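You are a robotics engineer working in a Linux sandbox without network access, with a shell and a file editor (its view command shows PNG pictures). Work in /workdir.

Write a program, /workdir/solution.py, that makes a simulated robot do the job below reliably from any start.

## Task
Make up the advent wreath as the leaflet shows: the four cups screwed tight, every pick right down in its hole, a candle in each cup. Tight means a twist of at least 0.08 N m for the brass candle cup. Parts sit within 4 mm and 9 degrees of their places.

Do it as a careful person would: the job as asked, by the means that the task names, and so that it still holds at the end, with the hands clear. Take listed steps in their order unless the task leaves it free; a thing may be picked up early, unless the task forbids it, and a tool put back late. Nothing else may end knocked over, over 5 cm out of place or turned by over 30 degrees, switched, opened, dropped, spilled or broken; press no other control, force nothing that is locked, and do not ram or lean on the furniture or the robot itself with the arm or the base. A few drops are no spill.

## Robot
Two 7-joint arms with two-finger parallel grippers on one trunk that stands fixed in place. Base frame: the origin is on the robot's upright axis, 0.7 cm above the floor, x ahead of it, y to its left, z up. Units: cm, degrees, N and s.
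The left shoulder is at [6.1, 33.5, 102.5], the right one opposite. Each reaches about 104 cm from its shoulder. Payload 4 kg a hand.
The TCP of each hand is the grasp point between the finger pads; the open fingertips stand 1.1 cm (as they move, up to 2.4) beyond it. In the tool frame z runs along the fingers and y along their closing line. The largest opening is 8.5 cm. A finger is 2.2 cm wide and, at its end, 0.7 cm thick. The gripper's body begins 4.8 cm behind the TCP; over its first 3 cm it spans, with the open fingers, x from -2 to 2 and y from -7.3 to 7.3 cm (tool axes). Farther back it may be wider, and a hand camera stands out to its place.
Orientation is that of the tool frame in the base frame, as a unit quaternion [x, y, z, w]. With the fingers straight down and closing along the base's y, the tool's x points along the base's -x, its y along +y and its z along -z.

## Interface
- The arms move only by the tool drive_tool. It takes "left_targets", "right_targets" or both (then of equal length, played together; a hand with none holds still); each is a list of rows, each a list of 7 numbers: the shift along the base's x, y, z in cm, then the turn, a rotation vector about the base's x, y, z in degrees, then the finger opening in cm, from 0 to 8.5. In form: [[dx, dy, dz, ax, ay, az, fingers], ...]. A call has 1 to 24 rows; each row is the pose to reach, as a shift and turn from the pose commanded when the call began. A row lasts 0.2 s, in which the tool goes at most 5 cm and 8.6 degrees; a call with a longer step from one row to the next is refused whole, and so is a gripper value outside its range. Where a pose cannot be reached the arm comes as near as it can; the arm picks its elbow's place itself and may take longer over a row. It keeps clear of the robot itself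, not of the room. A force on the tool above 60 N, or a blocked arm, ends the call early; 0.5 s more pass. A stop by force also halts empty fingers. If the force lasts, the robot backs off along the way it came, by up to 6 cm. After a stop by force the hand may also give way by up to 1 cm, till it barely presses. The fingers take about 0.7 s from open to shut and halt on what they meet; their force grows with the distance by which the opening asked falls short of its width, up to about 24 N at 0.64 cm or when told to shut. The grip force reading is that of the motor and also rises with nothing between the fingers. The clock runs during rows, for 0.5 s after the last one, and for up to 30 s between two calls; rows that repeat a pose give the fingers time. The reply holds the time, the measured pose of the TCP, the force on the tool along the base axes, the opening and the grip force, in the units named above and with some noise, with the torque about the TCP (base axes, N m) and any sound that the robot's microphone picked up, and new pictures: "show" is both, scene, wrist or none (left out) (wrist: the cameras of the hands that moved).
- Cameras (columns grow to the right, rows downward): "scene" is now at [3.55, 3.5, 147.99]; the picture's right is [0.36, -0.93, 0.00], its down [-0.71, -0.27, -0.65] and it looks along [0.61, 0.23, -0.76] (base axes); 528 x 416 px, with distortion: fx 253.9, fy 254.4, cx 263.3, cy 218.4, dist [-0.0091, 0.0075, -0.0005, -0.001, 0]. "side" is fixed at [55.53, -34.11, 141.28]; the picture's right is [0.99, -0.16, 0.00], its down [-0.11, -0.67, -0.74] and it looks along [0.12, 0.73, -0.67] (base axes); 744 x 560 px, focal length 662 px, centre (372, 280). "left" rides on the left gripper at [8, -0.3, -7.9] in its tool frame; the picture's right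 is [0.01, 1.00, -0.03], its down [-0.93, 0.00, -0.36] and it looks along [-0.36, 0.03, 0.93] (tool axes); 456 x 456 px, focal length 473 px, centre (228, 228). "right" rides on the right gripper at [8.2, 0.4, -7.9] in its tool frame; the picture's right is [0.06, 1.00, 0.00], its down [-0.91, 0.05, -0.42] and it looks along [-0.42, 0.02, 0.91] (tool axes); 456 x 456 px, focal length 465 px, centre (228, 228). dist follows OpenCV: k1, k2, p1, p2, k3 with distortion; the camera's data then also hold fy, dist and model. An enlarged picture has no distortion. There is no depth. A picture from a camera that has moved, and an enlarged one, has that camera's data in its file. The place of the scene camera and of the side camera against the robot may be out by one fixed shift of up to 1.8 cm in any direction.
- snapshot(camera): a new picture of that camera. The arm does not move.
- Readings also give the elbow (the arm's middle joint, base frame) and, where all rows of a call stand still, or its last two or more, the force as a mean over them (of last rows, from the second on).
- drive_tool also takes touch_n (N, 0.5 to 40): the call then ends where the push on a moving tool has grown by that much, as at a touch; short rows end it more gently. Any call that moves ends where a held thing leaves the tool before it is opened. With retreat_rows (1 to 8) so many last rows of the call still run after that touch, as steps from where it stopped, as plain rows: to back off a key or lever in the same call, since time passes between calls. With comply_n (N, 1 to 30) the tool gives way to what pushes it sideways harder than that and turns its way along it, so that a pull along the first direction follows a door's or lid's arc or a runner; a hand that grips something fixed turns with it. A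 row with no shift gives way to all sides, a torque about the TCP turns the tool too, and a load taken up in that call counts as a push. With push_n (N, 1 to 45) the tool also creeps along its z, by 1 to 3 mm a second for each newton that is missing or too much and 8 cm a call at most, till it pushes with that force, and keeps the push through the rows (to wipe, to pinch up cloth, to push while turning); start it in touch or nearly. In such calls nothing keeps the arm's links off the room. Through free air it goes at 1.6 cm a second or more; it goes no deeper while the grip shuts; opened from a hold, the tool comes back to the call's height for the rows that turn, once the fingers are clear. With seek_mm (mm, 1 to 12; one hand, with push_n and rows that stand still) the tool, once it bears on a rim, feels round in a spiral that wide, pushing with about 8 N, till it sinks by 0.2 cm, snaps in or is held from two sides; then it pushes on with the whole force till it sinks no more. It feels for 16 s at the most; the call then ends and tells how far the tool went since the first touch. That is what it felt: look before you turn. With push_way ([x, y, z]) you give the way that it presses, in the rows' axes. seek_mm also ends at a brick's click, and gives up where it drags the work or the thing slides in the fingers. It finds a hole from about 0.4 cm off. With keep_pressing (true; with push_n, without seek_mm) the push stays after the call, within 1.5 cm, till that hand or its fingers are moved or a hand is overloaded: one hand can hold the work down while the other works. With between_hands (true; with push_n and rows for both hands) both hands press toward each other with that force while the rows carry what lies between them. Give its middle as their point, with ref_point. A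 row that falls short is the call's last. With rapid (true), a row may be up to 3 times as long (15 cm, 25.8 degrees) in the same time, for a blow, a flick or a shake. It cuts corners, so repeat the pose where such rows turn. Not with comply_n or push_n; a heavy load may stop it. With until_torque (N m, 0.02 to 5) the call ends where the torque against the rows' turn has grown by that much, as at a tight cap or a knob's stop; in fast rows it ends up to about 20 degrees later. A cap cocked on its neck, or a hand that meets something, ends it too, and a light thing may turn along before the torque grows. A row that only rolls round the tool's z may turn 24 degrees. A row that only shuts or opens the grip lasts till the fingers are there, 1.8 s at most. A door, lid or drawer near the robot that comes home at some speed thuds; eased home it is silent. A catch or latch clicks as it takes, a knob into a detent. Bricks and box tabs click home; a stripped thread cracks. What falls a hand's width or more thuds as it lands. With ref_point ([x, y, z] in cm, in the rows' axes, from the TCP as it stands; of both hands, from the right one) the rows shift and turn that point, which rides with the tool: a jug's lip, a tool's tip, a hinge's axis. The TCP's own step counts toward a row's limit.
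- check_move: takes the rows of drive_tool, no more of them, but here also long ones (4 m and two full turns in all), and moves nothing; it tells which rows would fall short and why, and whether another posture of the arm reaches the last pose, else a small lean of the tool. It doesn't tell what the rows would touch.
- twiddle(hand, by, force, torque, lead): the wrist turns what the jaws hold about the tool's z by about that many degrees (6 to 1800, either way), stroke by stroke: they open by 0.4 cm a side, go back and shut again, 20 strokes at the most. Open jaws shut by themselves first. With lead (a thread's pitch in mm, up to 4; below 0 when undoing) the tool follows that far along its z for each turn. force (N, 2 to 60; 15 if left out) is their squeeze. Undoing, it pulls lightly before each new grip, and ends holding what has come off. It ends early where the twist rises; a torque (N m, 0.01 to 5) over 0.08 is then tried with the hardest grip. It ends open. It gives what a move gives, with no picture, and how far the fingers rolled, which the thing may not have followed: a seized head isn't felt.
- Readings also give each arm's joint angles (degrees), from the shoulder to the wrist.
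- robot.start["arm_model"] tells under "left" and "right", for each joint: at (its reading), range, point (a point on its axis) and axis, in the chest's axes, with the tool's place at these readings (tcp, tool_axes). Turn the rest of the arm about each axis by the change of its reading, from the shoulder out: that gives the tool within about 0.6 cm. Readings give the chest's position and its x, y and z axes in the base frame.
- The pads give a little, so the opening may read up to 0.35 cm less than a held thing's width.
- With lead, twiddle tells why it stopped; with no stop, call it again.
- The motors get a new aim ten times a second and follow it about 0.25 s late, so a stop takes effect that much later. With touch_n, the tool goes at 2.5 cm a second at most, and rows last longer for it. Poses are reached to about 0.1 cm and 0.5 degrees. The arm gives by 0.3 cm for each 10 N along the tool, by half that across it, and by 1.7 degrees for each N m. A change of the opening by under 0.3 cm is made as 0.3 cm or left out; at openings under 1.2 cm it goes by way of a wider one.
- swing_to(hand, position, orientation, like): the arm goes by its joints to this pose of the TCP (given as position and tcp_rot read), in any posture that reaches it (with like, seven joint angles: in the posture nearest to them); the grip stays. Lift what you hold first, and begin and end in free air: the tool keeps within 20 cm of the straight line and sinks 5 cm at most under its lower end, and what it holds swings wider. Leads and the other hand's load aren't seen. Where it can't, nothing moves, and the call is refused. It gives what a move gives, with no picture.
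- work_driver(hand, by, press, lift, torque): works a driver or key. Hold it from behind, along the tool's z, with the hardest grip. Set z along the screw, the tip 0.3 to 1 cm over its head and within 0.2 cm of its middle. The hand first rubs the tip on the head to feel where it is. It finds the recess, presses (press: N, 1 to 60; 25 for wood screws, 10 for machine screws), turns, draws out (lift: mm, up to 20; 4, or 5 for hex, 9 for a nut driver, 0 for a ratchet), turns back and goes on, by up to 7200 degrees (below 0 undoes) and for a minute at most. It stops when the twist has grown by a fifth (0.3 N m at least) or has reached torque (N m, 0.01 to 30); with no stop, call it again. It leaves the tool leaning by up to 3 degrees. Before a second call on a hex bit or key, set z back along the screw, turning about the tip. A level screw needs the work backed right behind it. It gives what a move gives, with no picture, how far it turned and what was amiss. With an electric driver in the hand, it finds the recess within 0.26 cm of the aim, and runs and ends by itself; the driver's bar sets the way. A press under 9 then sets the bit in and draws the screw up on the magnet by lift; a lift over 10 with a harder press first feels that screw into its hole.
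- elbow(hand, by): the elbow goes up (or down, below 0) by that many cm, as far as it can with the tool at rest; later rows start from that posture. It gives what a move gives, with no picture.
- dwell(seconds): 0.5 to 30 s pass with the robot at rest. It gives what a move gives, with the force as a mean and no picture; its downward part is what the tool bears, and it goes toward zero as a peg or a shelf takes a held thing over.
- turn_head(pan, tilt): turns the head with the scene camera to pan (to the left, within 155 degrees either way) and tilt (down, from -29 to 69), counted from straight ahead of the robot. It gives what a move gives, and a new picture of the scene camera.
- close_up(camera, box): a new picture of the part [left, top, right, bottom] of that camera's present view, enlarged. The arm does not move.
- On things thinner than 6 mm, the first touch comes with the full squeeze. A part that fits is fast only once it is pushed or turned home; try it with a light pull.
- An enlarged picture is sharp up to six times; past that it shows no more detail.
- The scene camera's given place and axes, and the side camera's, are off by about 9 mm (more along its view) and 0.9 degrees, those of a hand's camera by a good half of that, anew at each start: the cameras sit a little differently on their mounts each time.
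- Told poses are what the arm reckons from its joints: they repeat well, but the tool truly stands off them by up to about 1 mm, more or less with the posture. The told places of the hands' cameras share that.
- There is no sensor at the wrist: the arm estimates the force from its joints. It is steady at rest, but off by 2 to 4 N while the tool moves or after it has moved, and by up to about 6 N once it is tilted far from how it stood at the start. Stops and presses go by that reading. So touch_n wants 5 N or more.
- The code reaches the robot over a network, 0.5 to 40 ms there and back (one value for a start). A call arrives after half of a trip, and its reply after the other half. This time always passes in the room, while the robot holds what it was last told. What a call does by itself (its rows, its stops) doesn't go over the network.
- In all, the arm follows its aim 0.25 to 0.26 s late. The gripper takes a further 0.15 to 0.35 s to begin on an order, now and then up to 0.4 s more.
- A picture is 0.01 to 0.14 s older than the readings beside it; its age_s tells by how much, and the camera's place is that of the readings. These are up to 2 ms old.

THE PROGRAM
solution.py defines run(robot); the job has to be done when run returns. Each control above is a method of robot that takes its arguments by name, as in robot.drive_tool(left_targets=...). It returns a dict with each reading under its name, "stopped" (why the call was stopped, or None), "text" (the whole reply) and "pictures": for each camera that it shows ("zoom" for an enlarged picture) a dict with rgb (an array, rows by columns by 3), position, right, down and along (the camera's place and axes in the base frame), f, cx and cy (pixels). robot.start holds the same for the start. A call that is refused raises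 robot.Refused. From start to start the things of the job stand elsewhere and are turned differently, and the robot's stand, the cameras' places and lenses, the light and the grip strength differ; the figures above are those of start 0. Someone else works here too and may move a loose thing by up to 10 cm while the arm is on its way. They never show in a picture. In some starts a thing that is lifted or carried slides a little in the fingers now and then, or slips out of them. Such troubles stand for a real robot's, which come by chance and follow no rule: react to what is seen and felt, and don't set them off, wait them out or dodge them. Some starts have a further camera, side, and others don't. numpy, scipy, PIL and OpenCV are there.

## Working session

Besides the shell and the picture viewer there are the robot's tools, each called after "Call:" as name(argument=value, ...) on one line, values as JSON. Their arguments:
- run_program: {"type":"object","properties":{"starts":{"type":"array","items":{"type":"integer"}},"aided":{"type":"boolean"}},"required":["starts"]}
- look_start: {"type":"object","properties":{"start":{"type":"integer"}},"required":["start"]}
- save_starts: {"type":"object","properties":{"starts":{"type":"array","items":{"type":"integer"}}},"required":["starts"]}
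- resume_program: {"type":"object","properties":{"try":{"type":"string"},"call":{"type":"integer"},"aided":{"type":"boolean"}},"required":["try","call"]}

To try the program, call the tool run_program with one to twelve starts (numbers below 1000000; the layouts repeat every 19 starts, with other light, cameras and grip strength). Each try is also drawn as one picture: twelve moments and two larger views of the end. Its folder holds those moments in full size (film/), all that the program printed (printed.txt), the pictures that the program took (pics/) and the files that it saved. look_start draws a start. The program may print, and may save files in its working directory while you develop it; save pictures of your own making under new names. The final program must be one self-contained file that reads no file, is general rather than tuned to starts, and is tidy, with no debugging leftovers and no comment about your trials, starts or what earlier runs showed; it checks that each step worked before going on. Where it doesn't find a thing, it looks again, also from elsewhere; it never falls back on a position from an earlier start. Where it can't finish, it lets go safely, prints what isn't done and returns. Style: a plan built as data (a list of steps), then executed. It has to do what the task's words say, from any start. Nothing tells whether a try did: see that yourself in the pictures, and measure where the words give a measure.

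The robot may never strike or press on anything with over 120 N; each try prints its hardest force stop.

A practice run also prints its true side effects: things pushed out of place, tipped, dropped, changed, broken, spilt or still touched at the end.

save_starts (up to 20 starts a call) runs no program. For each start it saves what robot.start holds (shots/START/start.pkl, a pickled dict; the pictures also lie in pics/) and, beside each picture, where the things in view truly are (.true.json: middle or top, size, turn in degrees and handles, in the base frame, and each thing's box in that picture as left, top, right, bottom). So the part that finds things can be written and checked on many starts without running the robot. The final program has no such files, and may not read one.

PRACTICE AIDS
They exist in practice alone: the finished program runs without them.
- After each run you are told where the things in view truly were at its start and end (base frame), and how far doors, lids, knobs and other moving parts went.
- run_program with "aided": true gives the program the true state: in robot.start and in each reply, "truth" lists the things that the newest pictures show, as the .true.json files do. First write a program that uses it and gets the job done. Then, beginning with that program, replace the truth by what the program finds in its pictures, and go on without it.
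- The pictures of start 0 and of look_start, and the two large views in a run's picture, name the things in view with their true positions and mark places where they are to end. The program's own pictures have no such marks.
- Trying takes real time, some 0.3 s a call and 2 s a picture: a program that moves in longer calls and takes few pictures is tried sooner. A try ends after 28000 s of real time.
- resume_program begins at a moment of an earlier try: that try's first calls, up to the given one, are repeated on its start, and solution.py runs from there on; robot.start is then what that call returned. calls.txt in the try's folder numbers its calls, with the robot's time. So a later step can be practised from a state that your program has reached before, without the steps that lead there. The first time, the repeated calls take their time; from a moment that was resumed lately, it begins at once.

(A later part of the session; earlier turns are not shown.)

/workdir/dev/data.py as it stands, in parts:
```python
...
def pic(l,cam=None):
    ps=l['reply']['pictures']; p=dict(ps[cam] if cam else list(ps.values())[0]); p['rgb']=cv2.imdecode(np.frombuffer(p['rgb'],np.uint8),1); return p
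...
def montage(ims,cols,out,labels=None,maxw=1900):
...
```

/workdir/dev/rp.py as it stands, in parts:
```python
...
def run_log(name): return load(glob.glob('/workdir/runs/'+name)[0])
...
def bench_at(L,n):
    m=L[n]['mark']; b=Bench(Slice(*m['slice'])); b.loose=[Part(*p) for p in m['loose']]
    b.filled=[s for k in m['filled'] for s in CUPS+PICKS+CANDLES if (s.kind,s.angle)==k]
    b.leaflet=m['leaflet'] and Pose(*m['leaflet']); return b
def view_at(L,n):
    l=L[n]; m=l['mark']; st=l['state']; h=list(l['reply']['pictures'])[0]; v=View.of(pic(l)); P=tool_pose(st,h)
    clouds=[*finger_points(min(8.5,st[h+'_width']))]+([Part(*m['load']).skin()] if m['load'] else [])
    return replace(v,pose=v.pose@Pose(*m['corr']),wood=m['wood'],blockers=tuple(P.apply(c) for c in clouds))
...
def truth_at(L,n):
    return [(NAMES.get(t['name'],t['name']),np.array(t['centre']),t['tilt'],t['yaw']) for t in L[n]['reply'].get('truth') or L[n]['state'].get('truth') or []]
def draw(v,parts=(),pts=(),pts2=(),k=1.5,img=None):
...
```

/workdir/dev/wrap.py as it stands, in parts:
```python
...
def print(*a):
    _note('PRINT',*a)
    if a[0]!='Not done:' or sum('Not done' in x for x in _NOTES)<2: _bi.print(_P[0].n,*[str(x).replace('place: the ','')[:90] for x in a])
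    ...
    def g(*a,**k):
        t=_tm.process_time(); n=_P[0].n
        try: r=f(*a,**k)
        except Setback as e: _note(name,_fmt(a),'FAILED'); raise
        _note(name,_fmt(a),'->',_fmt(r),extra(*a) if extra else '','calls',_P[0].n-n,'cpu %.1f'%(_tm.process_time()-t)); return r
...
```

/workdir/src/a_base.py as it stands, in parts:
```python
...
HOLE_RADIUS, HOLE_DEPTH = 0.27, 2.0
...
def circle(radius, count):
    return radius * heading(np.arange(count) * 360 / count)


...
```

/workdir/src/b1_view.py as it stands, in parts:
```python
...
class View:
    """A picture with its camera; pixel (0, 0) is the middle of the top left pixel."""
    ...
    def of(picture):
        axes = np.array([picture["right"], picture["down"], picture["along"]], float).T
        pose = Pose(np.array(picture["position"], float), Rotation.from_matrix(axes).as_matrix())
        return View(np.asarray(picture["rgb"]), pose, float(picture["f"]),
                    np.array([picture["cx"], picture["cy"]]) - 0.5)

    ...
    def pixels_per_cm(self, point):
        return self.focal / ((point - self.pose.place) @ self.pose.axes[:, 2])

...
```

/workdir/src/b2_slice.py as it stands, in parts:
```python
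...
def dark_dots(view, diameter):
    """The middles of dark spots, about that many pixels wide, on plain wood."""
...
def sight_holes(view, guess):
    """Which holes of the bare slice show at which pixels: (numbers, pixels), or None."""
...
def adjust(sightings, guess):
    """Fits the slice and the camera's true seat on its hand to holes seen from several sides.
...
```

```bash
cd /workdir && cat src/e_job.py
```

```text
# ---------------------------------------------------------------- the job
TRIES = 10              # for each step of the plan
MOST_TOUCHES = 50       # in feeling for a seat
# Where to look for parts: (distance from the slice's middle, angle from the leaflet's side).
LOOKOUTS = [(24, 70), (24, 122), (18, 180), (22, -125), (22, -70)]
FURTHER_LOOKOUTS = [(0, 0), (14, -45), (34, -90), (32, -140), (28, 180), (16, -155), (16, 150),
                    (36, 140), (38, 105), (38, 70), (16, 95), (14, 45)]


@dataclass(frozen=True)
class Hold:
    """How things were when the fingers had just closed on a part."""
    pose: Pose
    load: Part
    view: View


class Job:
    def __init__(self, robot):
        readings = dict(robot.start)
        self.arms = [Arm(robot, name, readings) for name in ("left", "right")]
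        self.arm = self.arms[0]     # the one at work; the other waits at home
        self.has_side_camera = "side" in robot.start["pictures"]
        self.bench = None
        self.hold = None
        self.turned = 0.0           # how far the cup that was taken last has been screwed on
        self.snags = []             # where parts were when they were gone for

    def carry_out(self, action, *arguments):
        """Does one step of the plan, trying anew after a setback; tells whether it is done."""
        for attempt in range(TRIES):
            try:
                if attempt:
                    self.recover()
                getattr(self, action)(*arguments)
                return True
            except Setback as setback:
                print(f"{action}: {setback}")
        return False

    def recover(self):
        """Empties the hand, then looks anew at where it was and at the slice."""
        if self.bench:
            spot = np.r_[self.arm.pose.place[:2], self.bench.slice.centre[2]]
            self.empty_hand()
            self.go_home()
            if all(arm.wood_colour is not None for arm in self.arms):
                self.bench.note(self.look_at_slice())
                self.look_round([spot], lambda: True)

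    def finish(self):
        if self.bench:
            for action in (self.empty_hand, self.put_down_here, self.go_home):
                try:
                    action()
                except Setback as setback:
                    print(f"{action.__name__}: {setback}")

    # ---- getting about
    @property
    def working_arm_first(self):
        return sorted(self.arms, key=lambda arm: arm is not self.arm)

    def nearest_arm(self, spot):
        return min(self.arms, key=lambda arm: norm(spot - arm.shoulder) - 6 * (arm is self.arm))

    def travel(self, goal, ignore=None):
        """Goes up, across and down to the pose, no higher than it takes to clear everything."""
        arm, bench, options = self.arm, self.bench.without(ignore) if ignore else self.bench, []
        for extra in np.arange(0, 21, 1.5):
            height = max(arm.pose.place[2], goal.place[2]) + extra
            start, end = [arm.raised(pose, height - pose.place[2]) for pose in (arm.pose, goal)]
            way = np.array([pose.apply(arm.bulk()) for pose in arm.line(start, end, 1.5)])
            room = bench.clearance(way).min()
            options.append((min(room, 1.4) - 0.02 * extra, start, end))
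            if room > 1.4:
                break
        arm.move(*max(options, key=lambda option: option[0])[1:], goal)

    def is_wound_up(self):
        """Whether the arm's joints have strayed far from the plain elbow-up posture."""
        return abs(self.arm.reading("joint angles") - self.arm.posture(self.arm.pose)).max() > 45

    def go_home(self):
        if norm(self.arm.pose.place - self.arm.home.place) > 1:
            try:
                self.travel(self.arm.home)
            except Setback:
                if self.bench.clearance(self.arm.pose.apply(self.arm.bulk())) < 6:
                    raise
                self.arm.swing_home()
        if self.is_wound_up():
            self.arm.swing_home()

    def use(self, arm):
        if arm is not self.arm or self.is_wound_up():
            self.go_home()
        self.arm = arm

    # ---- looking
    def look_at(self, target, distance, other=None):
        """A picture of the target from above, by the working hand if it can get there."""
        for further, arm in product((0, 5, 10), self.working_arm_first):
            pose = plan_view(self.bench, arm, target, distance + further, other)
            if pose:
                if arm is not self.arm:
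                    self.use(arm)
                arm.opening = MAX_OPENING
                self.travel(pose)
                return arm.look()
        raise Setback("neither hand can look there")

    def look_at_slice(self, radius=0.0, angle=0.0):
        """A picture of the slice round that point of it; its place is brought up to date."""
        for distance, aside in [(34, 0), (42, 0), *product([42], circle(9, 3))]:
            view = self.look_at(self.bench.slice.at(radius, angle) + aside, distance)
            if self.bench.relocate(view, self.bench.slice.centre, 15):
                return view
        raise Setback("the slice is out of sight")

    def look_round(self, spots, wanted):
        """Looks for parts at one spot after another, for as long as that is wanted."""
        for spot in spots:
            if not wanted():
                break
            if plan_view(self.bench, self.nearest_arm(spot), spot, 38):
                self.use(self.nearest_arm(spot))
                self.bench.note(self.look_at(spot, 38))

    def hunt(self, kinds, lookouts):
        spots = [self.bench.slice.at(*lookout) for lookout in lookouts]
        self.look_round(spots, lambda: any(map(self.bench.lacks, kinds)))

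    def inspect(self, part):
        """The part as two close pictures show it; each new try looks from another distance."""
        wood, distance = self.bench.slice, 20 + 4 * (self.snags_at(part) % 3)
        self.snags.append(part.middle)
        first = self.look_at(part.middle, distance)
        views = [first, self.bench.past_slice(self.look_at(part.middle, distance, first), part)]
        self.bench.note(first)
        self.bench.forget(part)
        levels = wood.table_height + wood.scale * np.array([0, 0.5, 1, 1.5]) * SLICE_THICKNESS
        for pixel in sorted(blobs(first, part), key=lambda pixel: norm(pixel - first.centre))[:2]:
            found = recognise(views, part, pixel, levels)
            if found and all(norm(found.middle - other.middle) > 2 for other in self.bench.seated):
                self.bench.add(found)
                if norm(found.middle - part.middle) < 7:
                    return found
        raise Setback(f"the {part.kind} is no longer where it was")

    # ---- the steps that find things
    def wide_views(self):
        """Pictures of the whole table from one camera and direction after another."""
        yield "scene", self.arm.call("snapshot", camera="scene")
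        if self.has_side_camera:
            yield "side", self.arm.call("snapshot", camera="side")
        for pan in (0, 30, -30):
            yield "scene", self.arm.call("turn_head", pan=pan, tilt=48)
        for arm, inward in product(self.arms, (20, 50)):
            arm.move(Pose(arm.home.place + [6, 0, 14], tool_axes(-arm.side * inward, 60)))
            try:
                yield arm.name, arm.call("snapshot", camera=arm.name)
            finally:
                arm.move(arm.home)

    def find_slice(self):
        for arm in self.arms:
            arm.swing_home()
        with closing(self.wide_views()) as replies:
            for camera, reply in replies:
                view = View.of(reply["pictures"][camera])
                for near in view.on_level(warm_patches(view), WORK_HEIGHT):
                    if view.pixels_per_cm(near) < 1:
                        continue
                    zoom = self.arm.call("close_up", camera=camera, box=view.box_round(near, 15))
                    wood = spot_slice(View.of(zoom["pictures"]["zoom"]), near)
                    if wood:
                        self.bench = Bench(wood)
                        return
        raise Setback("no camera shows the slice")

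    def gauge_slice(self, hand):
        """Measures the slice, the leaflet and the hand's own camera by looks from all sides."""
        self.use(next(arm for arm in self.arms if arm.name == hand))
        arm, bench, sightings = self.arm, self.bench, []
        for aside, tilt, roll, distance in ((0, 24, 0, 42), (0, 24, 70, 30), (0, 24, -70, 30),
                                            (0, 50, 0, 26), (40, 30, 0, 23), (-40, 30, 0, 23)):
            azimuth = arm.bearing(bench.slice.centre) + aside
            target = bench.slice.centre + 3 * bool(roll) * heading(azimuth + roll)
            pose = arm.viewpoint(target, distance, tool_axes(azimuth, tilt, roll))
            self.travel(arm.leaned_into_reach(pose, target))
            picture = arm.picture()
            holes = sight_holes(picture, bench.slice)
            if holes:
                sightings.append((picture, *holes))
            elif not sightings:
                self.go_home()
                self.find_slice()
                raise Setback("the slice was not under the hand")
            bench.slice, correction, misfit = adjust(sightings, bench.slice)
            views = [replace(view, pose=view.pose @ correction) for view, _, _ in sightings]
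            colour = wood_colour(views, bench.slice)
            views = [replace(view, wood=colour) for view in views]
            bench.leaflet = find_leaflet(views, bench.slice) or bench.leaflet
        if len(sightings) < 5 or misfit > 1.5:
            raise Setback("the pictures of the slice do not agree")
        arm.correction, arm.wood_colour = correction, colour

    def survey(self):
        """Finds the loose parts, their racks and the leaflet's ends."""
        bench, wood = self.bench, self.bench.slice
        back = azimuth_of(bench.leaflet.axes[:, 0] if bench.leaflet else wood.centre)
        bench.slice = replace(wood, yaw=back + wrap(wood.yaw - back, 90.0))
        views = [self.look_at(wood.centre, 38)]
        for distance, angle in LOOKOUTS[::-1]:
            spot = wood.centre + distance * heading(back + angle)
            self.use(self.nearest_arm(spot))
            views.append(self.look_at(spot, 38))
        bench.leaflet = find_leaflet(views, wood) or bench.leaflet
        for view in views:
            bench.note(view)
        self.hunt(SHAPES, FURTHER_LOOKOUTS)

    # ---- handling one part
    def grip(self, part, pose, width):
        arm = self.arm
        arm.opening = width + part.leeway
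        self.travel(pose.shifted(4.5 * UP), part)
        view = self.bench.past_slice(arm.look(), part)
        if part.upright and in_sight(view, part, 0.25):
            now = fitted(part, [view], SLIDE)
            if norm(now.middle - part.middle) > 0.7 or not is_there([view], now):
                raise Setback(f"the {part.kind} has been moved")
        if arm.feel(pose, 0.5) and norm(arm.pose.place - pose.place) > 0.5:
            raise Setback(f"the fingers met something on their way to the {part.kind}")
        arm.fingers(0)
        if not 0.75 * part.width < arm.width < 1.2 * width:
            raise Setback(f"the fingers did not close on the {part.kind}")

    def take(self, part, transfer):
        arm = self.arm
        self.grip(part, transfer.take, transfer.width)
        arm.load = part.moved(arm.pose.inverse())
        arm.load.foot[1] = part.moved(transfer.take.inverse()).foot[1]
        self.hold, self.turned = Hold(arm.pose, arm.load, arm.look()), 0.0
        self.bench.forget(part)
        arm.move(arm.pose.shifted(3.5 * UP), step=0.7)
        self.check_hold()

    def check_hold(self):
        """Sees how the part sits in the fingers now, and returns the picture."""
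        arm, load, view = self.arm, self.hold.load, self.arm.look()
        slid = 0 if load.unseen_slide else slippage(self.hold.view, view, load.moved(arm.pose))
        arm.load = load.shifted(-slid * UP @ arm.pose.axes)
        if slid > 0.65:
            raise Setback(f"the {arm.load.kind} has slid in the fingers")
        return view

    def over(self, place, axes):
        """The tool's pose with these axes that has the held part's foot at that place."""
        return Pose(place - axes @ self.arm.load.foot, axes)

    def put_down(self, *poses):
        """Sets the held part down at the first of these poses of the tool that it goes down to."""
        arm = self.arm
        for pose in poses:
            self.travel(pose.shifted(3 * UP))
            arm.feel(pose.shifted(-0.5 * UP), 0.15)
            if (arm.pose.place - pose.place)[2] < 1:
                break
        self.bench.add(arm.held)
        arm.let_go()

    def put_down_here(self):
        arm = self.arm
        if arm.load:
            drop = arm.held.lowest - self.bench.slice.table_height
            arm.feel(arm.pose.shifted(-drop * UP), 0.3)
            arm.let_go()

    def empty_hand(self):
        """Puts a held part back where it was taken, or else on a spare spot."""
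        arm = self.arm
        if arm.load:
            was = self.hold.load.moved(self.hold.pose)
            back, *spares = [self.over(part.foot, self.hold.pose.axes)
                             for part in (was, *map(was.put_on, self.bench.free_spots()))]
            arm.move(arm.raised(arm.pose, 3), step=1)
            self.put_down(back, *[pose for pose in spares if np.isfinite(arm.strain(pose))])
        elif arm.opening < MAX_OPENING:
            arm.let_go()

    def sight_seat(self, seat, pose):
        """Measures the seat anew from close by, with the hand that holds its part."""
        bench = self.bench
        place = bench.slice.at(seat.radius, seat.angle)
        marks = np.array([mark for _, mark in bench.marks()])
        mark = marks[np.argmin(norm(marks - place) + 0.1 * norm(marks - bench.slice.centre))]
        lookout = plan_sighting(bench, self.arm, pose, mark + max(0, 2 * seat.height) * UP)
        if lookout:
            self.travel(lookout)
            if not bench.relocate(self.check_hold(), place, 2):
                raise Setback("the slice has been moved")

    def probe(self, pose, hover, lowest):
        """Lowers the tool gently between these heights over the pose; tells where it stops."""
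        arm = self.arm
        start = pose.shifted(hover * UP)
        arm.move(arm.pose.shifted(max(0, (start.place - arm.pose.place)[2]) * UP), start)
        arm.feel(pose.shifted(lowest * UP), 0.07)
        return (arm.held.foot - pose.apply(arm.load.foot))[2]

    def insert(self, seat, axes):
        """Feels for the seat with the held part and pushes it in; tells whether it is surely home.

        The first touch is made off centre, to learn the height of the seat's rim."""
        arm, goal = self.arm, self.bench.slice.seated(seat)
        depth = goal.scale * seat.depth
        hover = depth + 1.5 + goal.unseen_slide
        self.travel(self.over(goal.foot + (hover + 0.5) * UP, axes))
        self.check_hold()
        home = self.over(goal.foot, axes)
        rims = 2 * [self.probe(home.shifted(0.55 * axes[:, 1]), hover, depth - 1.2)]
        search = Search(np.cross(UP, axes[:, 1]), norm(goal.middle - goal.foot))
        for touches in range(MOST_TOUCHES):
            aim, rim = home.shifted(search.likeliest()), median_high(rims)
            height = self.probe(aim, max(rim, rims[-1]) + 0.4, rim - seat.catch - 0.15)
            if height < rim - seat.catch:
                arm.feel(aim.shifted((rim - depth - 0.9) * UP), 0.15, force=9)
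                sunk = rim - (arm.held.foot - goal.foot)[2]
                return touches < 12 and abs(sunk - goal.scale * seat.push) < 0.13
            search.missed(arm.held.foot - goal.foot)
            rims.append(height)
        raise Setback(f"{seat} does not go in")

    def release_into(self, seat, surely_home):
        part = self.bench.slice.seated(seat)
        self.bench.add(part)
        self.arm.let_go()
        if not surely_home:
            raise Setback(f"{seat} may not be right down")
        if not self.looks_right(seat):
            raise Setback(f"{seat} does not look right")
        self.bench.forget(part)

    def snags_at(self, part):
        return sum(norm(part.middle - snag) < 2 for snag in self.snags)

    def next_part(self, seat):
        """The part to take next: one that is in the way on the slice, else the handiest."""
        def rank(part):
            astray = self.bench.slice.is_under(part.middle)
            return self.snags_at(part) // 2, not astray, not part.upright, norm(part.foot[:2])

        self.hunt([seat.kind], LOOKOUTS + FURTHER_LOOKOUTS)
        parts = [part for part in self.bench.loose if part.kind == seat.kind]
        if not parts:
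            raise Setback(f"no {seat.kind} is to be found")
        return min(parts, key=rank)

    # ---- the steps that build the wreath
    def place(self, seat):
        bench = self.bench
        for _ in range(4):
            part, goal = self.next_part(seat), bench.slice.seated(seat)
            rough = plan_transfer(bench.without(part), self.arms, part, goal)
            self.use(rough.arm if rough else self.arm)
            part = self.inspect(part)
            if bench.holds(seat, part):
                bench.forget(part)
                break
            transfer = plan_handling(bench, self.working_arm_first, part, goal)
            if not transfer:
                raise Setback(f"there is no way to grip the {seat.kind}")
            if transfer.arm is not self.arm:
                self.use(transfer.arm)
            self.take(part, transfer)
            if transfer.goal is goal:
                self.sight_seat(seat, transfer.give)
                self.release_into(seat, self.insert(seat, transfer.give.axes))
                break
            self.put_down(self.over(transfer.goal.foot, transfer.give.axes))
        else:
            raise Setback(f"the {seat.kind} does not stay as it is put down")
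        bench.filled.append(seat)

    def looks_right(self, seat):
        """Whether a look from above, or else one from aside, shows the part in its seat."""
        return any(self.bench.shows_filled(self.look_at_slice(seat.radius * out, seat.angle), seat)
                   for out in (0.5, 1.0))

    def tighten(self, seat):
        self.make_sure([seat])
        cup = self.bench.slice.seated(replace(seat, height=THREAD_LENGTH))
        strokes = replace(plan_strokes(self.bench, self.arms, cup), turned=self.turned)
        self.use(strokes.arm)
        self.grip(cup, strokes.pose(0), cup.width)
        try:
            strokes.run_down()
        finally:
            self.turned = min(strokes.turned, LEAST_TURNING)
        self.arm.let_go()
        if not self.looks_right(seat):
            raise Setback(f"{seat} has come off its stud")

    def make_sure(self, seats):
        """Places anew each of these parts that a fresh look does not show in its seat."""
        bench, view = self.bench, self.look_at_slice()
        for seat in [seat for seat in seats if seat in bench.filled]:
            if not (bench.shows_filled(view, seat) or self.looks_right(seat)):
                bench.filled.remove(seat)
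                bench.add(bench.slice.seated(seat))
        for seat in seats:
            if seat not in bench.filled:
                self.place(seat)

    def check_wreath(self):
        self.make_sure(PICKS + CANDLES)


def run(robot):
    job, steps = Job(robot), list(PLAN)
    while steps and job.carry_out(*steps[0]):
        steps.pop(0)
    job.finish()
    for step in steps:
        print("Not done:", *step)
    if not steps:
        print("The wreath is made up.")
```

```bash
cd /workdir && cat src/a_base.py src/b1_view.py && cat dev/rp.py dev/wrap.py && ls runs/024_start87 runs/024_start87/pics | head -40
```

```text
"""Makes up the advent wreath: cups screwed on, picks pushed home, candles set in.

Units are cm, degrees, N and N m; places are in the robot's base frame.
"""
from contextlib import closing
from copy import copy
from dataclasses import dataclass, field, replace
from functools import cached_property, partial
from itertools import product
from statistics import median_high

import cv2
import numpy as np
from scipy.optimize import least_squares
from scipy.spatial.transform import Rotation

# ---------------------------------------------------------------- the kit
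# Its proportions for a slice of 22 cm; the true size is measured at the start.
SLICE_RADIUS, SLICE_THICKNESS = 11.0, 5.0
INNER_RING, OUTER_RING, STUD_RING = 3.1, 8.4, 7.6
HOLE_RADIUS, HOLE_DEPTH = 0.27, 2.0
STUD_HEIGHT, THREAD_LENGTH, THREAD_PITCH = 0.8, 0.35, 0.1
CUP_HEIGHT, CUP_DEPTH, FLANGE_HEIGHT = 3.2, 2.0, 1.15
RACK_HEIGHT = 2.6
LEAFLET_WIDTH, LEAFLET_HEIGHT, LEAFLET_LEAN = 42.0, 28.0, 24.0


@dataclass(frozen=True)
class Shape:
    pieces: tuple       # convex pieces from the foot up: a material and its (height, radius) steps
    grip_height: float
    grip_width: float
    rests: tuple        # its axis's angles from upright when it lies on a table


STEM = ("leaf", ((0, 0.25), (2.2, 0.25)))
SHAPES = {
    "cup": Shape((("brass", ((0, 1.1), (0.55, 1.1))),
                  ("brass", ((0.55, 1.1), (0.85, 1.95), (1.15, 2.0))),
                  ("brass", ((1.15, 1.35), (3.2, 1.4)))), 2.1, 2.7, (105, 45, 175)),
    "ball": Shape((STEM, ("silver", ((2.3, 0.25), (2.42, 0.61), (2.77, 1.13), (3.3, 1.48),
                                     (3.9, 1.6), (4.5, 1.48), (5.03, 1.13), (5.38, 0.61),
                                     (5.5, 0.0)))), 3.9, 3.17, (69,)),
    "cone": Shape((STEM, ("frost", ((2.2, 0.25), (2.4, 1.2), (3.0, 1.55), (3.7, 1.62), (4.9, 1.2),
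                                    (5.8, 0.6), (6.1, 0.0)))), 3.8, 2.95, (90, 119)),
    "boxwood": Shape((STEM, ("leaf", ((2.2, 0.25), (2.6, 1.9), (3.1, 2.2), (3.9, 2.1),
                                      (4.9, 1.45), (5.4, 0.4)))), 3.8, 4.3, (55, 90, 127, 170)),
    "candle": Shape((("wax", ((0, 0.95), (0.2, 1.08), (2.0, 1.08))),
                     ("wax", ((2.0, 1.08), (9.8, 1.08), (10.6, 0.6), (11.0, 0.1)))),
                    7.2, 2.16, (90,)),
}


@dataclass(frozen=True)
class Seat:
    """The place of one part on the slice."""
    kind: str
    radius: float
    angle: float        # from the side that faces the leaflet, toward the left
    height: float       # of the part's foot over the slice's top
    depth: float        # how far the part goes into or onto its seat
    catch: float        # how far it must sink to count as having found its seat

    def __str__(self):
        return f"the {self.kind} at {self.angle} degrees"

    @property
    def push(self):
        """How far a plain push takes the part; a cup's thread stops it early."""
        return self.depth - THREAD_LENGTH * (self.kind == "cup")


# ---------------------------------------------------------------- the plan
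CUPS = [Seat("cup", STUD_RING, angle, 0.0, STUD_HEIGHT, 0.32) for angle in (-45, 45, -135, 135)]
PICKS = [Seat(kind, ring, angle, -HOLE_DEPTH, HOLE_DEPTH, 0.5)
         for kind, ring, angles in (("cone", INNER_RING, (0, 180)),
                                    ("ball", INNER_RING, (-90, 90)),
                                    ("boxwood", OUTER_RING, (0, 90, -90, 180)))
         for angle in angles]
CANDLES = [Seat("candle", STUD_RING, cup.angle, CUP_HEIGHT - CUP_DEPTH, CUP_DEPTH, 0.8)
           for cup in CUPS]

# Each step names a method of Job and its arguments.
PLAN = [("find_slice",),
        ("gauge_slice", "left"),
        ("gauge_slice", "right"),
        ("survey",),
        *[(action, seat) for seat in CUPS for action in ("place", "tighten")],
        *[("place", seat) for seat in PICKS + CANDLES],
        ("check_wreath",)]

# ---------------------------------------------------------------- the robot
UPPER_ARM, FOREARM, WRIST_TO_TCP = 42.1, 31.4, 31.0
NEAREST_WRIST, FARTHEST_WRIST = 29.0, 71.5
MAX_OPENING = 8.5
WORK_HEIGHT = 80.0      # of things on a common table; it only sizes the first look
UP = np.array([0.0, 0.0, 1.0])


class Setback(Exception):
    """A step went wrong in a way that a fresh look and another try may mend."""


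# ---------------------------------------------------------------- geometry
def norm(v):
    return np.linalg.norm(v, axis=-1)


def unit(v):
    return v / norm(v)[..., None]


def wrap(angle, period=360.0):
    return (angle + period / 2) % period - period / 2


def heading(azimuth):
    a = np.radians(azimuth)
    return np.stack([np.cos(a), np.sin(a), np.zeros_like(a)], -1)


def azimuth_of(v):
    return np.degrees(np.arctan2(v[..., 1], v[..., 0]))


def circle(radius, count):
    return radius * heading(np.arange(count) * 360 / count)


def angle_between(a, b):
    return np.degrees(np.arctan2(norm(np.cross(a, b)), np.sum(a * b, -1)))


def turn(rotvec):
    return Rotation.from_rotvec(rotvec, degrees=True).as_matrix()


def rotvec_of(matrix):
    return Rotation.from_matrix(matrix).as_rotvec(degrees=True)


def swing(a, b):
    """The rotation vector that takes direction a to direction b by the shortest way."""
    axis = np.cross(a, b)
    return axis / max(norm(axis), 1e-9) * angle_between(a, b)


def tool_axes(azimuth, tilt=0.0, roll=0.0):
    """Fingers down with the camera toward the azimuth, then leaning that way, then rolled."""
    return Rotation.from_euler("ZYZ", [azimuth, 180 - tilt, 180 + roll], degrees=True).as_matrix()


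@dataclass(frozen=True)
class Pose:
    place: np.ndarray
    axes: np.ndarray

    def __matmul__(self, other):
        return Pose(self.apply(other.place), self.axes @ other.axes)

    def apply(self, points):
        return points @ self.axes.T + self.place

    def inverse(self):
        return Pose(-self.place @ self.axes, self.axes.T)

    def shifted(self, by):
        return Pose(self.place + by, self.axes)

    def turned(self, rotvec, pivot):
        matrix = turn(rotvec)
        return Pose(pivot + matrix @ (self.place - pivot), matrix @ self.axes)

    def is_near(self, other, distance=12.0, angle=20.0):
        gap = self.inverse() @ other
        return norm(gap.place) < distance and norm(rotvec_of(gap.axes)) < angle

    @property
    def lean(self):
        return angle_between(self.axes[:, 2], -UP)

    @property
    def wrist(self):
        return self.place - WRIST_TO_TCP * self.axes[:, 2]


@dataclass(eq=False)
class Part:
    kind: str
    scale: float
    foot: np.ndarray
    axis: np.ndarray = field(default_factory=UP.copy)

    @property
    def pieces(self):
        return [(material, self.scale * np.array(steps))
                for material, steps in SHAPES[self.kind].pieces]

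    @property
    def profile(self):
        return np.vstack([steps for _, steps in self.pieces])

    @property
    def radius(self):
        return self.profile[:, 1].max()

    @property
    def width(self):
        return self.scale * SHAPES[self.kind].grip_width

    @property
    def middle(self):
        """The point on the axis that the fingers close on."""
        return self.at(SHAPES[self.kind].grip_height)

    @property
    def anchors(self):
        """Points on the axis, enough of them to stand for the whole body."""
        return [self.at(h) for h in (2, 4.5, 7, 9.5)] if self.kind == "candle" else [self.middle]

    @property
    def lowest(self):
        return self.rings(32)[..., 2].min()

    @property
    def upright(self):
        return angle_between(self.axis, UP) < 15

    @property
    def leeway(self):
        """How much wider than the part the fingers open; a fallen part may lie in a tight spot."""
        return 1.6 if self.upright else 0.8

    @property
    def unseen_slide(self):
        """How far the part may slide in the fingers unseen; plain wax gives no sign of it."""
        return 3.0 if self.kind == "candle" else 0.0

    def at(self, height):
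        return self.foot + self.scale * height * self.axis

    def moved(self, pose):
        return Part(self.kind, self.scale, pose.apply(self.foot), pose.axes @ self.axis)

    def shifted(self, by):
        return replace(self, foot=self.foot + by)

    def put_on(self, spot):
        """The part, leaning as it does, on that spot of a table."""
        return self.shifted(spot - np.r_[self.skin().mean(axis=0)[:2], self.lowest])

    def stood_up(self):
        return Part(self.kind, self.scale, self.middle - norm(self.middle - self.foot) * UP)

    def rings(self, count, profile=None):
        """Points round the part's surface: one ring for each step of the profile."""
        height, radius = (self.profile if profile is None else profile).T[..., None, None]
        round_about = circle(1.0, count) @ turn(swing(UP, self.axis)).T
        return self.foot + height * self.axis + radius * round_about

    def skin(self, count=8):
        height, radius = self.profile.T
        steps = np.union1d(height, np.arange(0, height[-1], 12 / count))
        return self.rings(count, np.c_[steps, np.interp(steps, height, radius)]).reshape(-1, 3)

    def distance(self, points):
        """How far the points are from the part; below 0 inside it."""
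        along = (points - self.foot) @ self.axis
        out = norm(points - self.foot - along[..., None] * self.axis)
        profile = self.profile
        return np.min([cylinder_distance(out, along, (r0 + r1) / 2, h0, h1)
                       for (h0, r0), (h1, r1) in zip(profile, profile[1:])], axis=0)


def cylinder_distance(out, along, radius, low, high):
    side, end = out - radius, np.maximum(low - along, along - high)
    return np.hypot(np.maximum(side, 0), np.maximum(end, 0)) + np.minimum(np.maximum(side, end), 0)


@dataclass(frozen=True)
class Slice:
    centre: np.ndarray      # of the top face
    yaw: float              # toward hole number 0 of either ring
    scale: float

    def at(self, radius, angle):
        return self.centre + self.scale * radius * heading(self.yaw + angle)

    def seated(self, seat):
        """The part as it is to stand in that seat."""
        foot = self.at(seat.radius, seat.angle) + self.scale * seat.height * UP
        return Part(seat.kind, self.scale, foot)

    def is_under(self, point):
        return norm((point - self.centre)[:2]) < self.radius

    @property
    def holes(self):
        return np.vstack([self.at(ring, 90.0 * np.arange(4)) for ring in (INNER_RING, OUTER_RING)])

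    @property
    def radius(self):
        return self.scale * SLICE_RADIUS

    @property
    def table_height(self):
        return self.centre[2] - self.scale * SLICE_THICKNESS


def fingertip_reach(opening):
    """How far the fingertips stand beyond the TCP."""
    return np.sqrt(32.66 - (opening / 2 - 0.6) ** 2) - 3.315


def finger_points(opening):
    """A cloud of points on each of the two fingers, in the tool frame."""
    tip, gap = fingertip_reach(opening), opening / 2
    sections = ((0, 0.7, 1.1), (0.7, 1.2, 1.1), (1.6, 1.45, 1.1), (2.6, 1.55, 1.1),
                (3.6, 1.8, 1.2), (4.6, 2.9, 1.4), (6.0, 3.2, 1.6))
    return np.array([[(x * half_width, side * (gap + y * thickness), tip - back)
                      for (back, thickness, half_width), x, y
                      in product(sections, (-1, 0, 1), (0, 1))] for side in (-1, 1)])


def hand_points(opening):
    """Points on the fingers, the gripper's body, the camera and the wrist, in the tool frame."""
    body = product((-2, 2), (-7, -4.5, -2, 0, 2, 4.5, 7), (-5, -8))
    camera = product((5, 7.5, 10), (-2.2, 0, 2.2), (-7, -10.5))
    wrist = [circle(radius, 8) + z * UP
             for z, radius in ((-9, 4.5), (-13, 6.5), (-18, 7.5), (-25, 5), (-31, 5))]
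    return np.vstack([*finger_points(opening), *body, *camera, *wrist])


# ---------------------------------------------------------------- pictures
def blurred(image, sigma):
    return cv2.GaussianBlur(np.float32(image), (0, 0), max(sigma, 0.3))


def disc(diameter):
    return cv2.getStructuringElement(cv2.MORPH_ELLIPSE, (int(diameter) | 1,) * 2)


def ramp(value, low, high):
    return np.clip((value - low) / (high - low), 0.0, 1.0)


def sample(image, pixels):
    """The image's values at the pixels, interpolated."""
    flat = np.float32(pixels).reshape(-1, pixels.shape[-2], 2)
    values = cv2.remap(image, flat, None, cv2.INTER_LINEAR, borderMode=cv2.BORDER_REPLICATE)
    return values.reshape(pixels.shape[:-1] + image.shape[2:])


def peaks(image, spacing, count):
    """The pixels of the image's highest peaks, the highest first."""
    rows, columns = np.nonzero((image == cv2.dilate(image, disc(2 * spacing))) & (image > 0))
    return np.c_[columns, rows][np.argsort(-image[rows, columns])[:count]].astype(float)


@dataclass(frozen=True)
class View:
    """A picture with its camera; pixel (0, 0) is the middle of the top left pixel."""
    rgb: np.ndarray
    pose: Pose
    focal: float
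    centre: np.ndarray
    wood: np.ndarray = None     # the colour that this camera gives to the slice's top
    blockers: tuple = ()        # clouds of points on the two fingers and on what else is in front

    @staticmethod
    def of(picture):
        axes = np.array([picture["right"], picture["down"], picture["along"]], float).T
        pose = Pose(np.array(picture["position"], float), Rotation.from_matrix(axes).as_matrix())
        return View(np.asarray(picture["rgb"]), pose, float(picture["f"]),
                    np.array([picture["cx"], picture["cy"]]) - 0.5)

    @property
    def size(self):
        return np.array(self.rgb.shape[1::-1])

    def project(self, points):
        local = (points - self.pose.place) @ self.pose.axes
        return self.centre + self.focal * local[..., :2] / np.maximum(local[..., 2:], 0.1)

    def rays(self, pixels):
        flat = (pixels - self.centre) / self.focal
        return unit(np.concatenate([flat, np.ones_like(flat[..., :1])], -1) @ self.pose.axes.T)

    def on_level(self, pixels, height):
        """Where the pixels' rays meet the level plane at that height."""
        rays = self.rays(pixels)
        return self.pose.place + rays * (height - self.pose.place[2]) / rays[..., 2:]

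    def pixels_per_cm(self, point):
        return self.focal / ((point - self.pose.place) @ self.pose.axes[:, 2])

    def shows(self, points):
        return sample(self.clear, self.project(points)) > 0.9

    def amount(self, material, points):
        return sample(self.stuff[material], self.project(points))

    def box_round(self, point, radius):
        half = np.minimum(radius * self.pixels_per_cm(point) / self.size[1], 0.5) * self.size
        middle = np.clip(self.project(point), half, self.size - half)
        return [int(round(x)) for x in (*(middle - half), *(middle + half))]

    def mask(self, clouds):
        """1 on the convex hulls of the clouds of points, 0 elsewhere."""
        mask = np.zeros(self.rgb.shape[:2], np.uint8)
        for cloud in clouds:
            corners = np.int32(16 * np.clip(self.project(cloud.reshape(-1, 3)), -5000, 5000))
            cv2.fillConvexPoly(mask, cv2.convexHull(corners), 1, shift=4)
        return mask

    @cached_property
    def clear(self):
        """0 where the picture is blocked and along its border, 1 elsewhere."""
        free = 1 - cv2.dilate(self.mask(self.blockers), disc(13))
        return np.float32(np.pad(free[2:-2, 2:-2], 2))

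    @cached_property
    def tones(self):
        """The logarithms of red, green and blue, each 0 on the slice's wood."""
        return np.float32(np.log(blurred(self.rgb, 0.9) / self.wood + 0.03))

    @cached_property
    def grain(self):
        """The direction across the edge at each pixel, as a vector of twice that angle."""
        down, right = np.gradient(self.tones, axis=(0, 1))
        power = blurred((right ** 2 + down ** 2).sum(axis=-1), 1.0)
        doubled = blurred(np.stack([right ** 2 - down ** 2, 2 * right * down], 2).sum(axis=-1), 1.0)
        return doubled / (power + 3 * np.median(power) + 1e-6)[..., None]

    @cached_property
    def stuff(self):
        """For each material, how much each pixel looks like it, from 0 to 1."""
        red, green, blue = np.moveaxis(self.tones, -1, 0)
        red, blue, light = red - green, blue - green, np.exp(green)
        wax = ramp(red + 0.4 * blue, 0.3, 0.7)
        leaf = ramp(red, -0.08, -0.2) * ramp(blue, 0.2, 0.08) * ramp(light, 0.7, 0.5)
        yellow = ramp(blue, -0.15, -0.35) * (1 - leaf) * (1 - wax)
        glare = ramp(light, 1.05, 1.2) * ramp(np.hypot(red, blue), 0.05, 0.09)
        grey = ramp(blue - red, 0.12, 0.28) * ramp(blue - red, 0.62, 0.5) * (1 - leaf)
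        brown = ramp(light, 0.4, 0.28) * ramp(abs(blue - red - 0.15), 0.22, 0.14) * (1 - leaf)
        return {"brass": np.maximum(yellow, glare),
                "wax": wax,
                "leaf": leaf,
                "silver": grey,
                "frost": np.maximum(grey, brown),
                "paper": grey * ramp(light, 0.35, 0.5),
                "rack": ramp(abs(red - 0.14), 0.14, 0.08) * ramp(abs(blue + 0.05), 0.2, 0.14)}

"""replay helpers for runs made with dev/wrap.py"""
import sys; sys.path.insert(0,'/workdir/dev')
from data import *
for f in sorted(glob.glob('/workdir/src/*.py')): exec(compile(open(f).read(),f,'exec'))
LEN=dict(cup=3.2,ball=5.5,cone=6.1,boxwood=5.4,candle=11.)
NAMES={'brass candle cup':'cup','silver ball pick':'ball','frosted cone pick':'cone','boxwood pick':'boxwood','tall red candle':'candle'}
def run_log(name): return load(glob.glob('/workdir/runs/'+name)[0])
def tool_pose(st,h): return Pose(np.array(st[h+'_position']),Rotation.from_quat(st[h+'_tcp_rot']).as_matrix())
def bench_at(L,n):
    m=L[n]['mark']; b=Bench(Slice(*m['slice'])); b.loose=[Part(*p) for p in m['loose']]
    b.filled=[s for k in m['filled'] for s in CUPS+PICKS+CANDLES if (s.kind,s.angle)==k]
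    b.leaflet=m['leaflet'] and Pose(*m['leaflet']); return b
def view_at(L,n):
    l=L[n]; m=l['mark']; st=l['state']; h=list(l['reply']['pictures'])[0]; v=View.of(pic(l)); P=tool_pose(st,h)
    clouds=[*finger_points(min(8.5,st[h+'_width']))]+([Part(*m['load']).skin()] if m['load'] else [])
    return replace(v,pose=v.pose@Pose(*m['corr']),wood=m['wood'],blockers=tuple(P.apply(c) for c in clouds))
def arms_at(L,n):
    st=dict(L[n]['state']); st['pictures']={c:pic(L[0],c) for c in ('left','right')}; arms=[]
    for h in ('left','right'):
        s0=dict(L[0]['state']); s0['pictures']=st['pictures']; a=Arm(None,h,s0); a.readings=st; a.aim=a.pose
        ms=[l['mark'] for l in L[:n+1] if l['mark'].get('arm')==h]
        if ms: m=ms[-1]; a.correction=Pose(*m['corr']); a.wood_colour=m['wood']; a.load=m['load'] and Part(*m['load'])
        a.opening=0 if a.load else 8.5; arms.append(a)
    return arms
def truth_at(L,n):
    return [(NAMES.get(t['name'],t['name']),np.array(t['centre']),t['tilt'],t['yaw']) for t in L[n]['reply'].get('truth') or L[n]['state'].get('truth') or []]
def draw(v,parts=(),pts=(),pts2=(),k=1.5,img=None):
    img=v.rgb if img is None else img
    if img.ndim==2: img=np.uint8(255*np.dstack([np.clip(img,0,1)]*3))
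    im=cv2.resize(img,None,fx=k,fy=k,interpolation=cv2.INTER_CUBIC); P=lambda p:tuple(np.int32(np.clip((v.project(p)+.5)*k,-9999,9999)).tolist())
    cs,_=cv2.findContours(np.uint8(cv2.resize(v.clear,None,fx=k,fy=k)>.5),cv2.RETR_LIST,cv2.CHAIN_APPROX_NONE); cv2.drawContours(im,cs,-1,(255,128,0),1)
    for p in parts:
        for m,q,_ in outline(v,p):
            for x in q: cv2.circle(im,P(x),1,(0,255,255),-1)
    for p in pts: cv2.drawMarker(im,P(p),(0,255,0),cv2.MARKER_CROSS,12,1)
    for p in pts2: cv2.circle(im,P(p),8,(255,0,255),1)
    return im
def full_bench_at(L,n):
    """bench with the rack map rebuilt from the pictures that were noted"""
    first=next(k for k,l in enumerate(L) if l['mark']); b=Bench(Slice(*L[first]['mark']['slice']))
    for k in range(n):
        l=L[k]; st=l['stack']
        if l['name']=='snapshot' and ('survey' in st or 'recover' in st or 'look_round' in st or ('inspect' in st and 'inspect' not in L[k-2]['stack'])):
            j=next(j for j in range(k+1,len(L)) if 'survey' not in L[j]['stack']); m=bench_at(L,j); b.slice=m.slice; v=view_at(L,k)
            b.note_racks(v,v.clear*(1-v.mask(p.skin() for p in m.loose+m.seated)))
    m=bench_at(L,n); b.slice,b.loose,b.filled,b.leaflet=m.slice,m.loose,m.filled,m.leaflet
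    return b

# ======== dev wrapper
import pickle as _pk, time as _tm, traceback as _tb, builtins as _bi
np.set_printoptions(precision=2,suppress=True,linewidth=200)
_NOTES=[]; _P=[None]
def _note(*a):
    _NOTES.append('%4d %6.1f '%(_P[0].n,_P[0].t)+' '.join(str(x) for x in a))
def print(*a):
    _note('PRINT',*a)
    if a[0]!='Not done:' or sum('Not done' in x for x in _NOTES)<2: _bi.print(_P[0].n,*[str(x).replace('place: the ','')[:90] for x in a])
def _fmt(x):
    if isinstance(x,Part): return f'{x.kind}{x.foot}'+('' if x.axis[2]>.9999 else f'<{angle_between(x.axis,UP):.0f}@{azimuth_of(x.axis):.0f}')
    if isinstance(x,Transfer): return f'T({x.cost:.1f} {x.arm.name} {_fmt(x.take)} {_fmt(x.give)})'
    if isinstance(x,Pose): return f'{x.place}l{angle_between(x.axes[:,2],-UP):.0f}@{azimuth_of(x.axes[:,2]):.0f}c{azimuth_of(x.axes[:,0]):.0f}'
    if isinstance(x,Arm): return x.name
    if isinstance(x,Strokes): return f'S({x.arm.name} {_fmt(x.start)} sweep {x.sweep:.0f} turned {x.turned:.0f})'
    if isinstance(x,(tuple,list)): return '('+' '.join(_fmt(y) for y in x)+')'
    if isinstance(x,(View,Bench,Job)) or callable(x) or (isinstance(x,np.ndarray) and x.size>6): return ''
    if isinstance(x,float): return f'{x:.2f}'
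    return str(x)
def _trace(owner,name,extra=None):
    f=owner[name] if isinstance(owner,dict) else getattr(owner,name)
    def g(*a,**k):
        t=_tm.process_time(); n=_P[0].n
        try: r=f(*a,**k)
        except Setback as e: _note(name,_fmt(a),'FAILED'); raise
        _note(name,_fmt(a),'->',_fmt(r),extra(*a) if extra else '','calls',_P[0].n-n,'cpu %.1f'%(_tm.process_time()-t)); return r
    owner.__setitem__(name,g) if isinstance(owner,dict) else setattr(owner,name,g)
_sl=lambda b:f'slice {b.slice.centre} {b.slice.yaw:.1f} {b.slice.scale:.3f}'
for _n in ('plan_regrip','plan_rescue','plan_strokes','slippage'): _trace(globals(),_n)
for _n in ('inspect','put_down','tighten','place','recover'): _trace(Job,_n)
_trace(Job,'gauge_slice',lambda j,*a:_sl(j.bench)); _trace(Job,'find_slice',lambda j:_sl(j.bench))
_trace(Job,'survey',lambda j:_fmt(j.bench.leaflet)+_fmt(j.bench.loose))
_trace(Job,'take',lambda j,p,*a:f'{j.arm.name} w {j.arm.width/p.width:.2f}')
_trace(Job,'insert',lambda j,s,*a:f'off {j.arm.held.foot-j.bench.slice.seated(s).foot} f {j.arm.reading("ft_force")}')
_trace(Bench,'relocate',lambda b,*a:_sl(b)); _trace(Arm,'swing_home'); _trace(Strokes,'run_down',lambda s:f'{s.arm.reading("wrist_torque")[2]}')
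class _Proxy:
    def __init__(s,r):
        s._r=r; s.start=r.start; s.Refused=r.Refused; s.n=0; s.t=0; s.job=None
        s._log=[dict(name='start',args={},reply=s._slim(r.start),mark={},stack=[])]
    def _slim(s,r): return {k:({c:{a:(cv2.imencode('.png',np.asarray(b))[1].tobytes() if a=='rgb' else b) for a,b in p.items()} for c,p in v.items()} if k=='pictures' else v) for k,v in r.items() if k!='arm_model' or '_log' not in s.__dict__}
    def _state(s):
        j=s.job; P=lambda p:(p.kind,p.scale,p.foot,p.axis)
        if not j or not j.bench: return {}
        b=j.bench; a=j.arm
        return dict(slice=(b.slice.centre,b.slice.yaw,b.slice.scale),loose=[P(p) for p in b.loose],filled=[(x.kind,x.angle) for x in b.filled],leaflet=b.leaflet and (b.leaflet.place,b.leaflet.axes),arm=a.name,load=a.load and P(a.load),corr=(a.correction.place,a.correction.axes),wood=a.wood_colour,aim=(a.aim.place,a.aim.axes))
    def __getattr__(s,name):
        f=getattr(s._r,name)
        def call(**k):
            s.n+=1; st=[x.name for x in _tb.extract_stack()[4:-2] if x.name!='g']; m=s._state()
            try: r=_meddle(s,name,k,st) or f(**k)
            except s.Refused as e:
                s._log.append(dict(name=name,args=k,reply={'refused':str(e)},mark=m,stack=st)); raise
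            s.t=r.get('time_s',s.t); s._log.append(dict(name=name,args=k,reply=s._slim(r),mark=m,stack=st)); r.pop('truth',None); return r
        return call
def _meddle(s,name,k,st): return None
_init=Job.__init__
def _i(self,robot): _init(self,robot); robot.job=self
Job.__init__=_i
_run=run
def run(robot):
    p=_P[0]=_Proxy(robot); t=_tm.time()
    try: _run(p)
    except Exception as e: _note(_tb.format_exc()); _bi.print('CRASH',repr(e)[:150])
    finally:
        _pk.dump(p._log,open('log.pkl','wb')); open('notes.txt','w').write('\n'.join(_NOTES)+'\n'); _bi.print('real %.0f cpu %.0f'%(_tm.time()-t,_tm.process_time()))
runs/024_start87:
calls.txt
film
film.png
log.pkl
notes.txt
pics
printed.txt
solution.py

runs/024_start87/pics:
000_left.json
000_left.png
000_right.json
000_right.png
000_scene.json
000_scene.png
000_side.json
000_side.png
005_scene.json
005_scene.png
006_zoom.json
006_zoom.png
008_left.json
008_left.png
011_left.json
011_left.png
013_left.json
013_left.png
016_left.json
016_left.png
018_left.json
018_left.png
021_left.json
021_left.png
025_left.json
025_left.png
027_left.json
027_left.png
030_left.json
```

```bash
cd /workdir && cat > dev/t_gauge.py <<'E'
from rp import *
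np.set_printoptions(precision=2,suppress=True,linewidth=200)
L=run_log(sys.argv[1]); ims=[];labs=[]; sightings=[]
ns=[n for n,l in enumerate(L) if l['name']=='snapshot' and 'gauge_slice' in l['stack']][:int(sys.argv[2])]
for i,n in enumerate(ns):
    if i%6==0: sightings=[]
    v=view_at(L,n); v=replace(v,pose=View.of(pic(L[n])).pose); b=bench_at(L,n)
    dots=dark_dots(v,2*HOLE_RADIUS*v.pixels_per_cm(b.slice.centre))
    h=sight_holes(v,b.slice)
    if h: sightings.append((v,*h))
    w,c,m=adjust(sightings,b.slice)
    print(n,len(dots),h and h[0],w.centre,round(w.yaw,1),round(w.scale,3),'misfit',round(m,2))
    im=draw(v,k=1.4)
    for d in dots: cv2.circle(im,tuple(np.int32((d+.5)*1.4).tolist()),9,(0,255,0),1)
    ims.append(im); labs.append(str(n))
print([t for t in truth_at(L,0) if 'slice' in t[0]])
montage(ims[:6],3,'/workdir/v/g.png',labs[:6])
E
cd dev && python3 t_gauge.py 024_start87 12
```

```text
6 14 [0 1 2 3 4 5 6 7] [75.36 15.29 80.23] -177.8 1.0 misfit 0.09
8 19 [0 1 2 3 4 5 6 7] [75.63 14.87 78.7 ] -177.8 1.036 misfit 0.15
10 17 [0 1 2 3 4 5 6 7] [75.64 14.89 78.77] -177.9 1.033 misfit 0.3
12 14 [0 1 2 3 4 5 6 7] [75.84 14.73 78.35] -174.2 1.024 misfit 2.57
14 10 [0 1 2 3 4 5 6 7] [75.92 14.89 78.29] -177.4 1.023 misfit 2.67
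16 11 [0 1 2 3 4 5 6 7] [75.78 14.88 78.42] -177.7 1.041 misfit 2.02
19 17 [0 1 2 3 4 5 6 7] [75.53 15.25 80.16] -177.8 1.0 misfit 0.09
21 17 [0 1 2 3 4 5 6 7] [75.65 14.89 78.67] -177.8 1.037 misfit 0.12
23 17 [0 1 2 3 4 5 6 7] [75.59 14.91 78.94] -177.8 1.028 misfit 0.29
25 14 [0 1 2 3 4 5 6 7] [75.91 14.73 78.31] -174.8 1.016 misfit 2.66
27 10 [0 1 2 3 4 5 6 7] [75.96 14.87 78.25] -177.1 1.02 misfit 2.5
29 11 [0 1 2 3 4 5 6 7] [75.78 14.87 78.42] -177.6 1.043 misfit 1.94
[('large birch slice', array([75.9, 14.9, 76.6]), 0, -88.0)]
```

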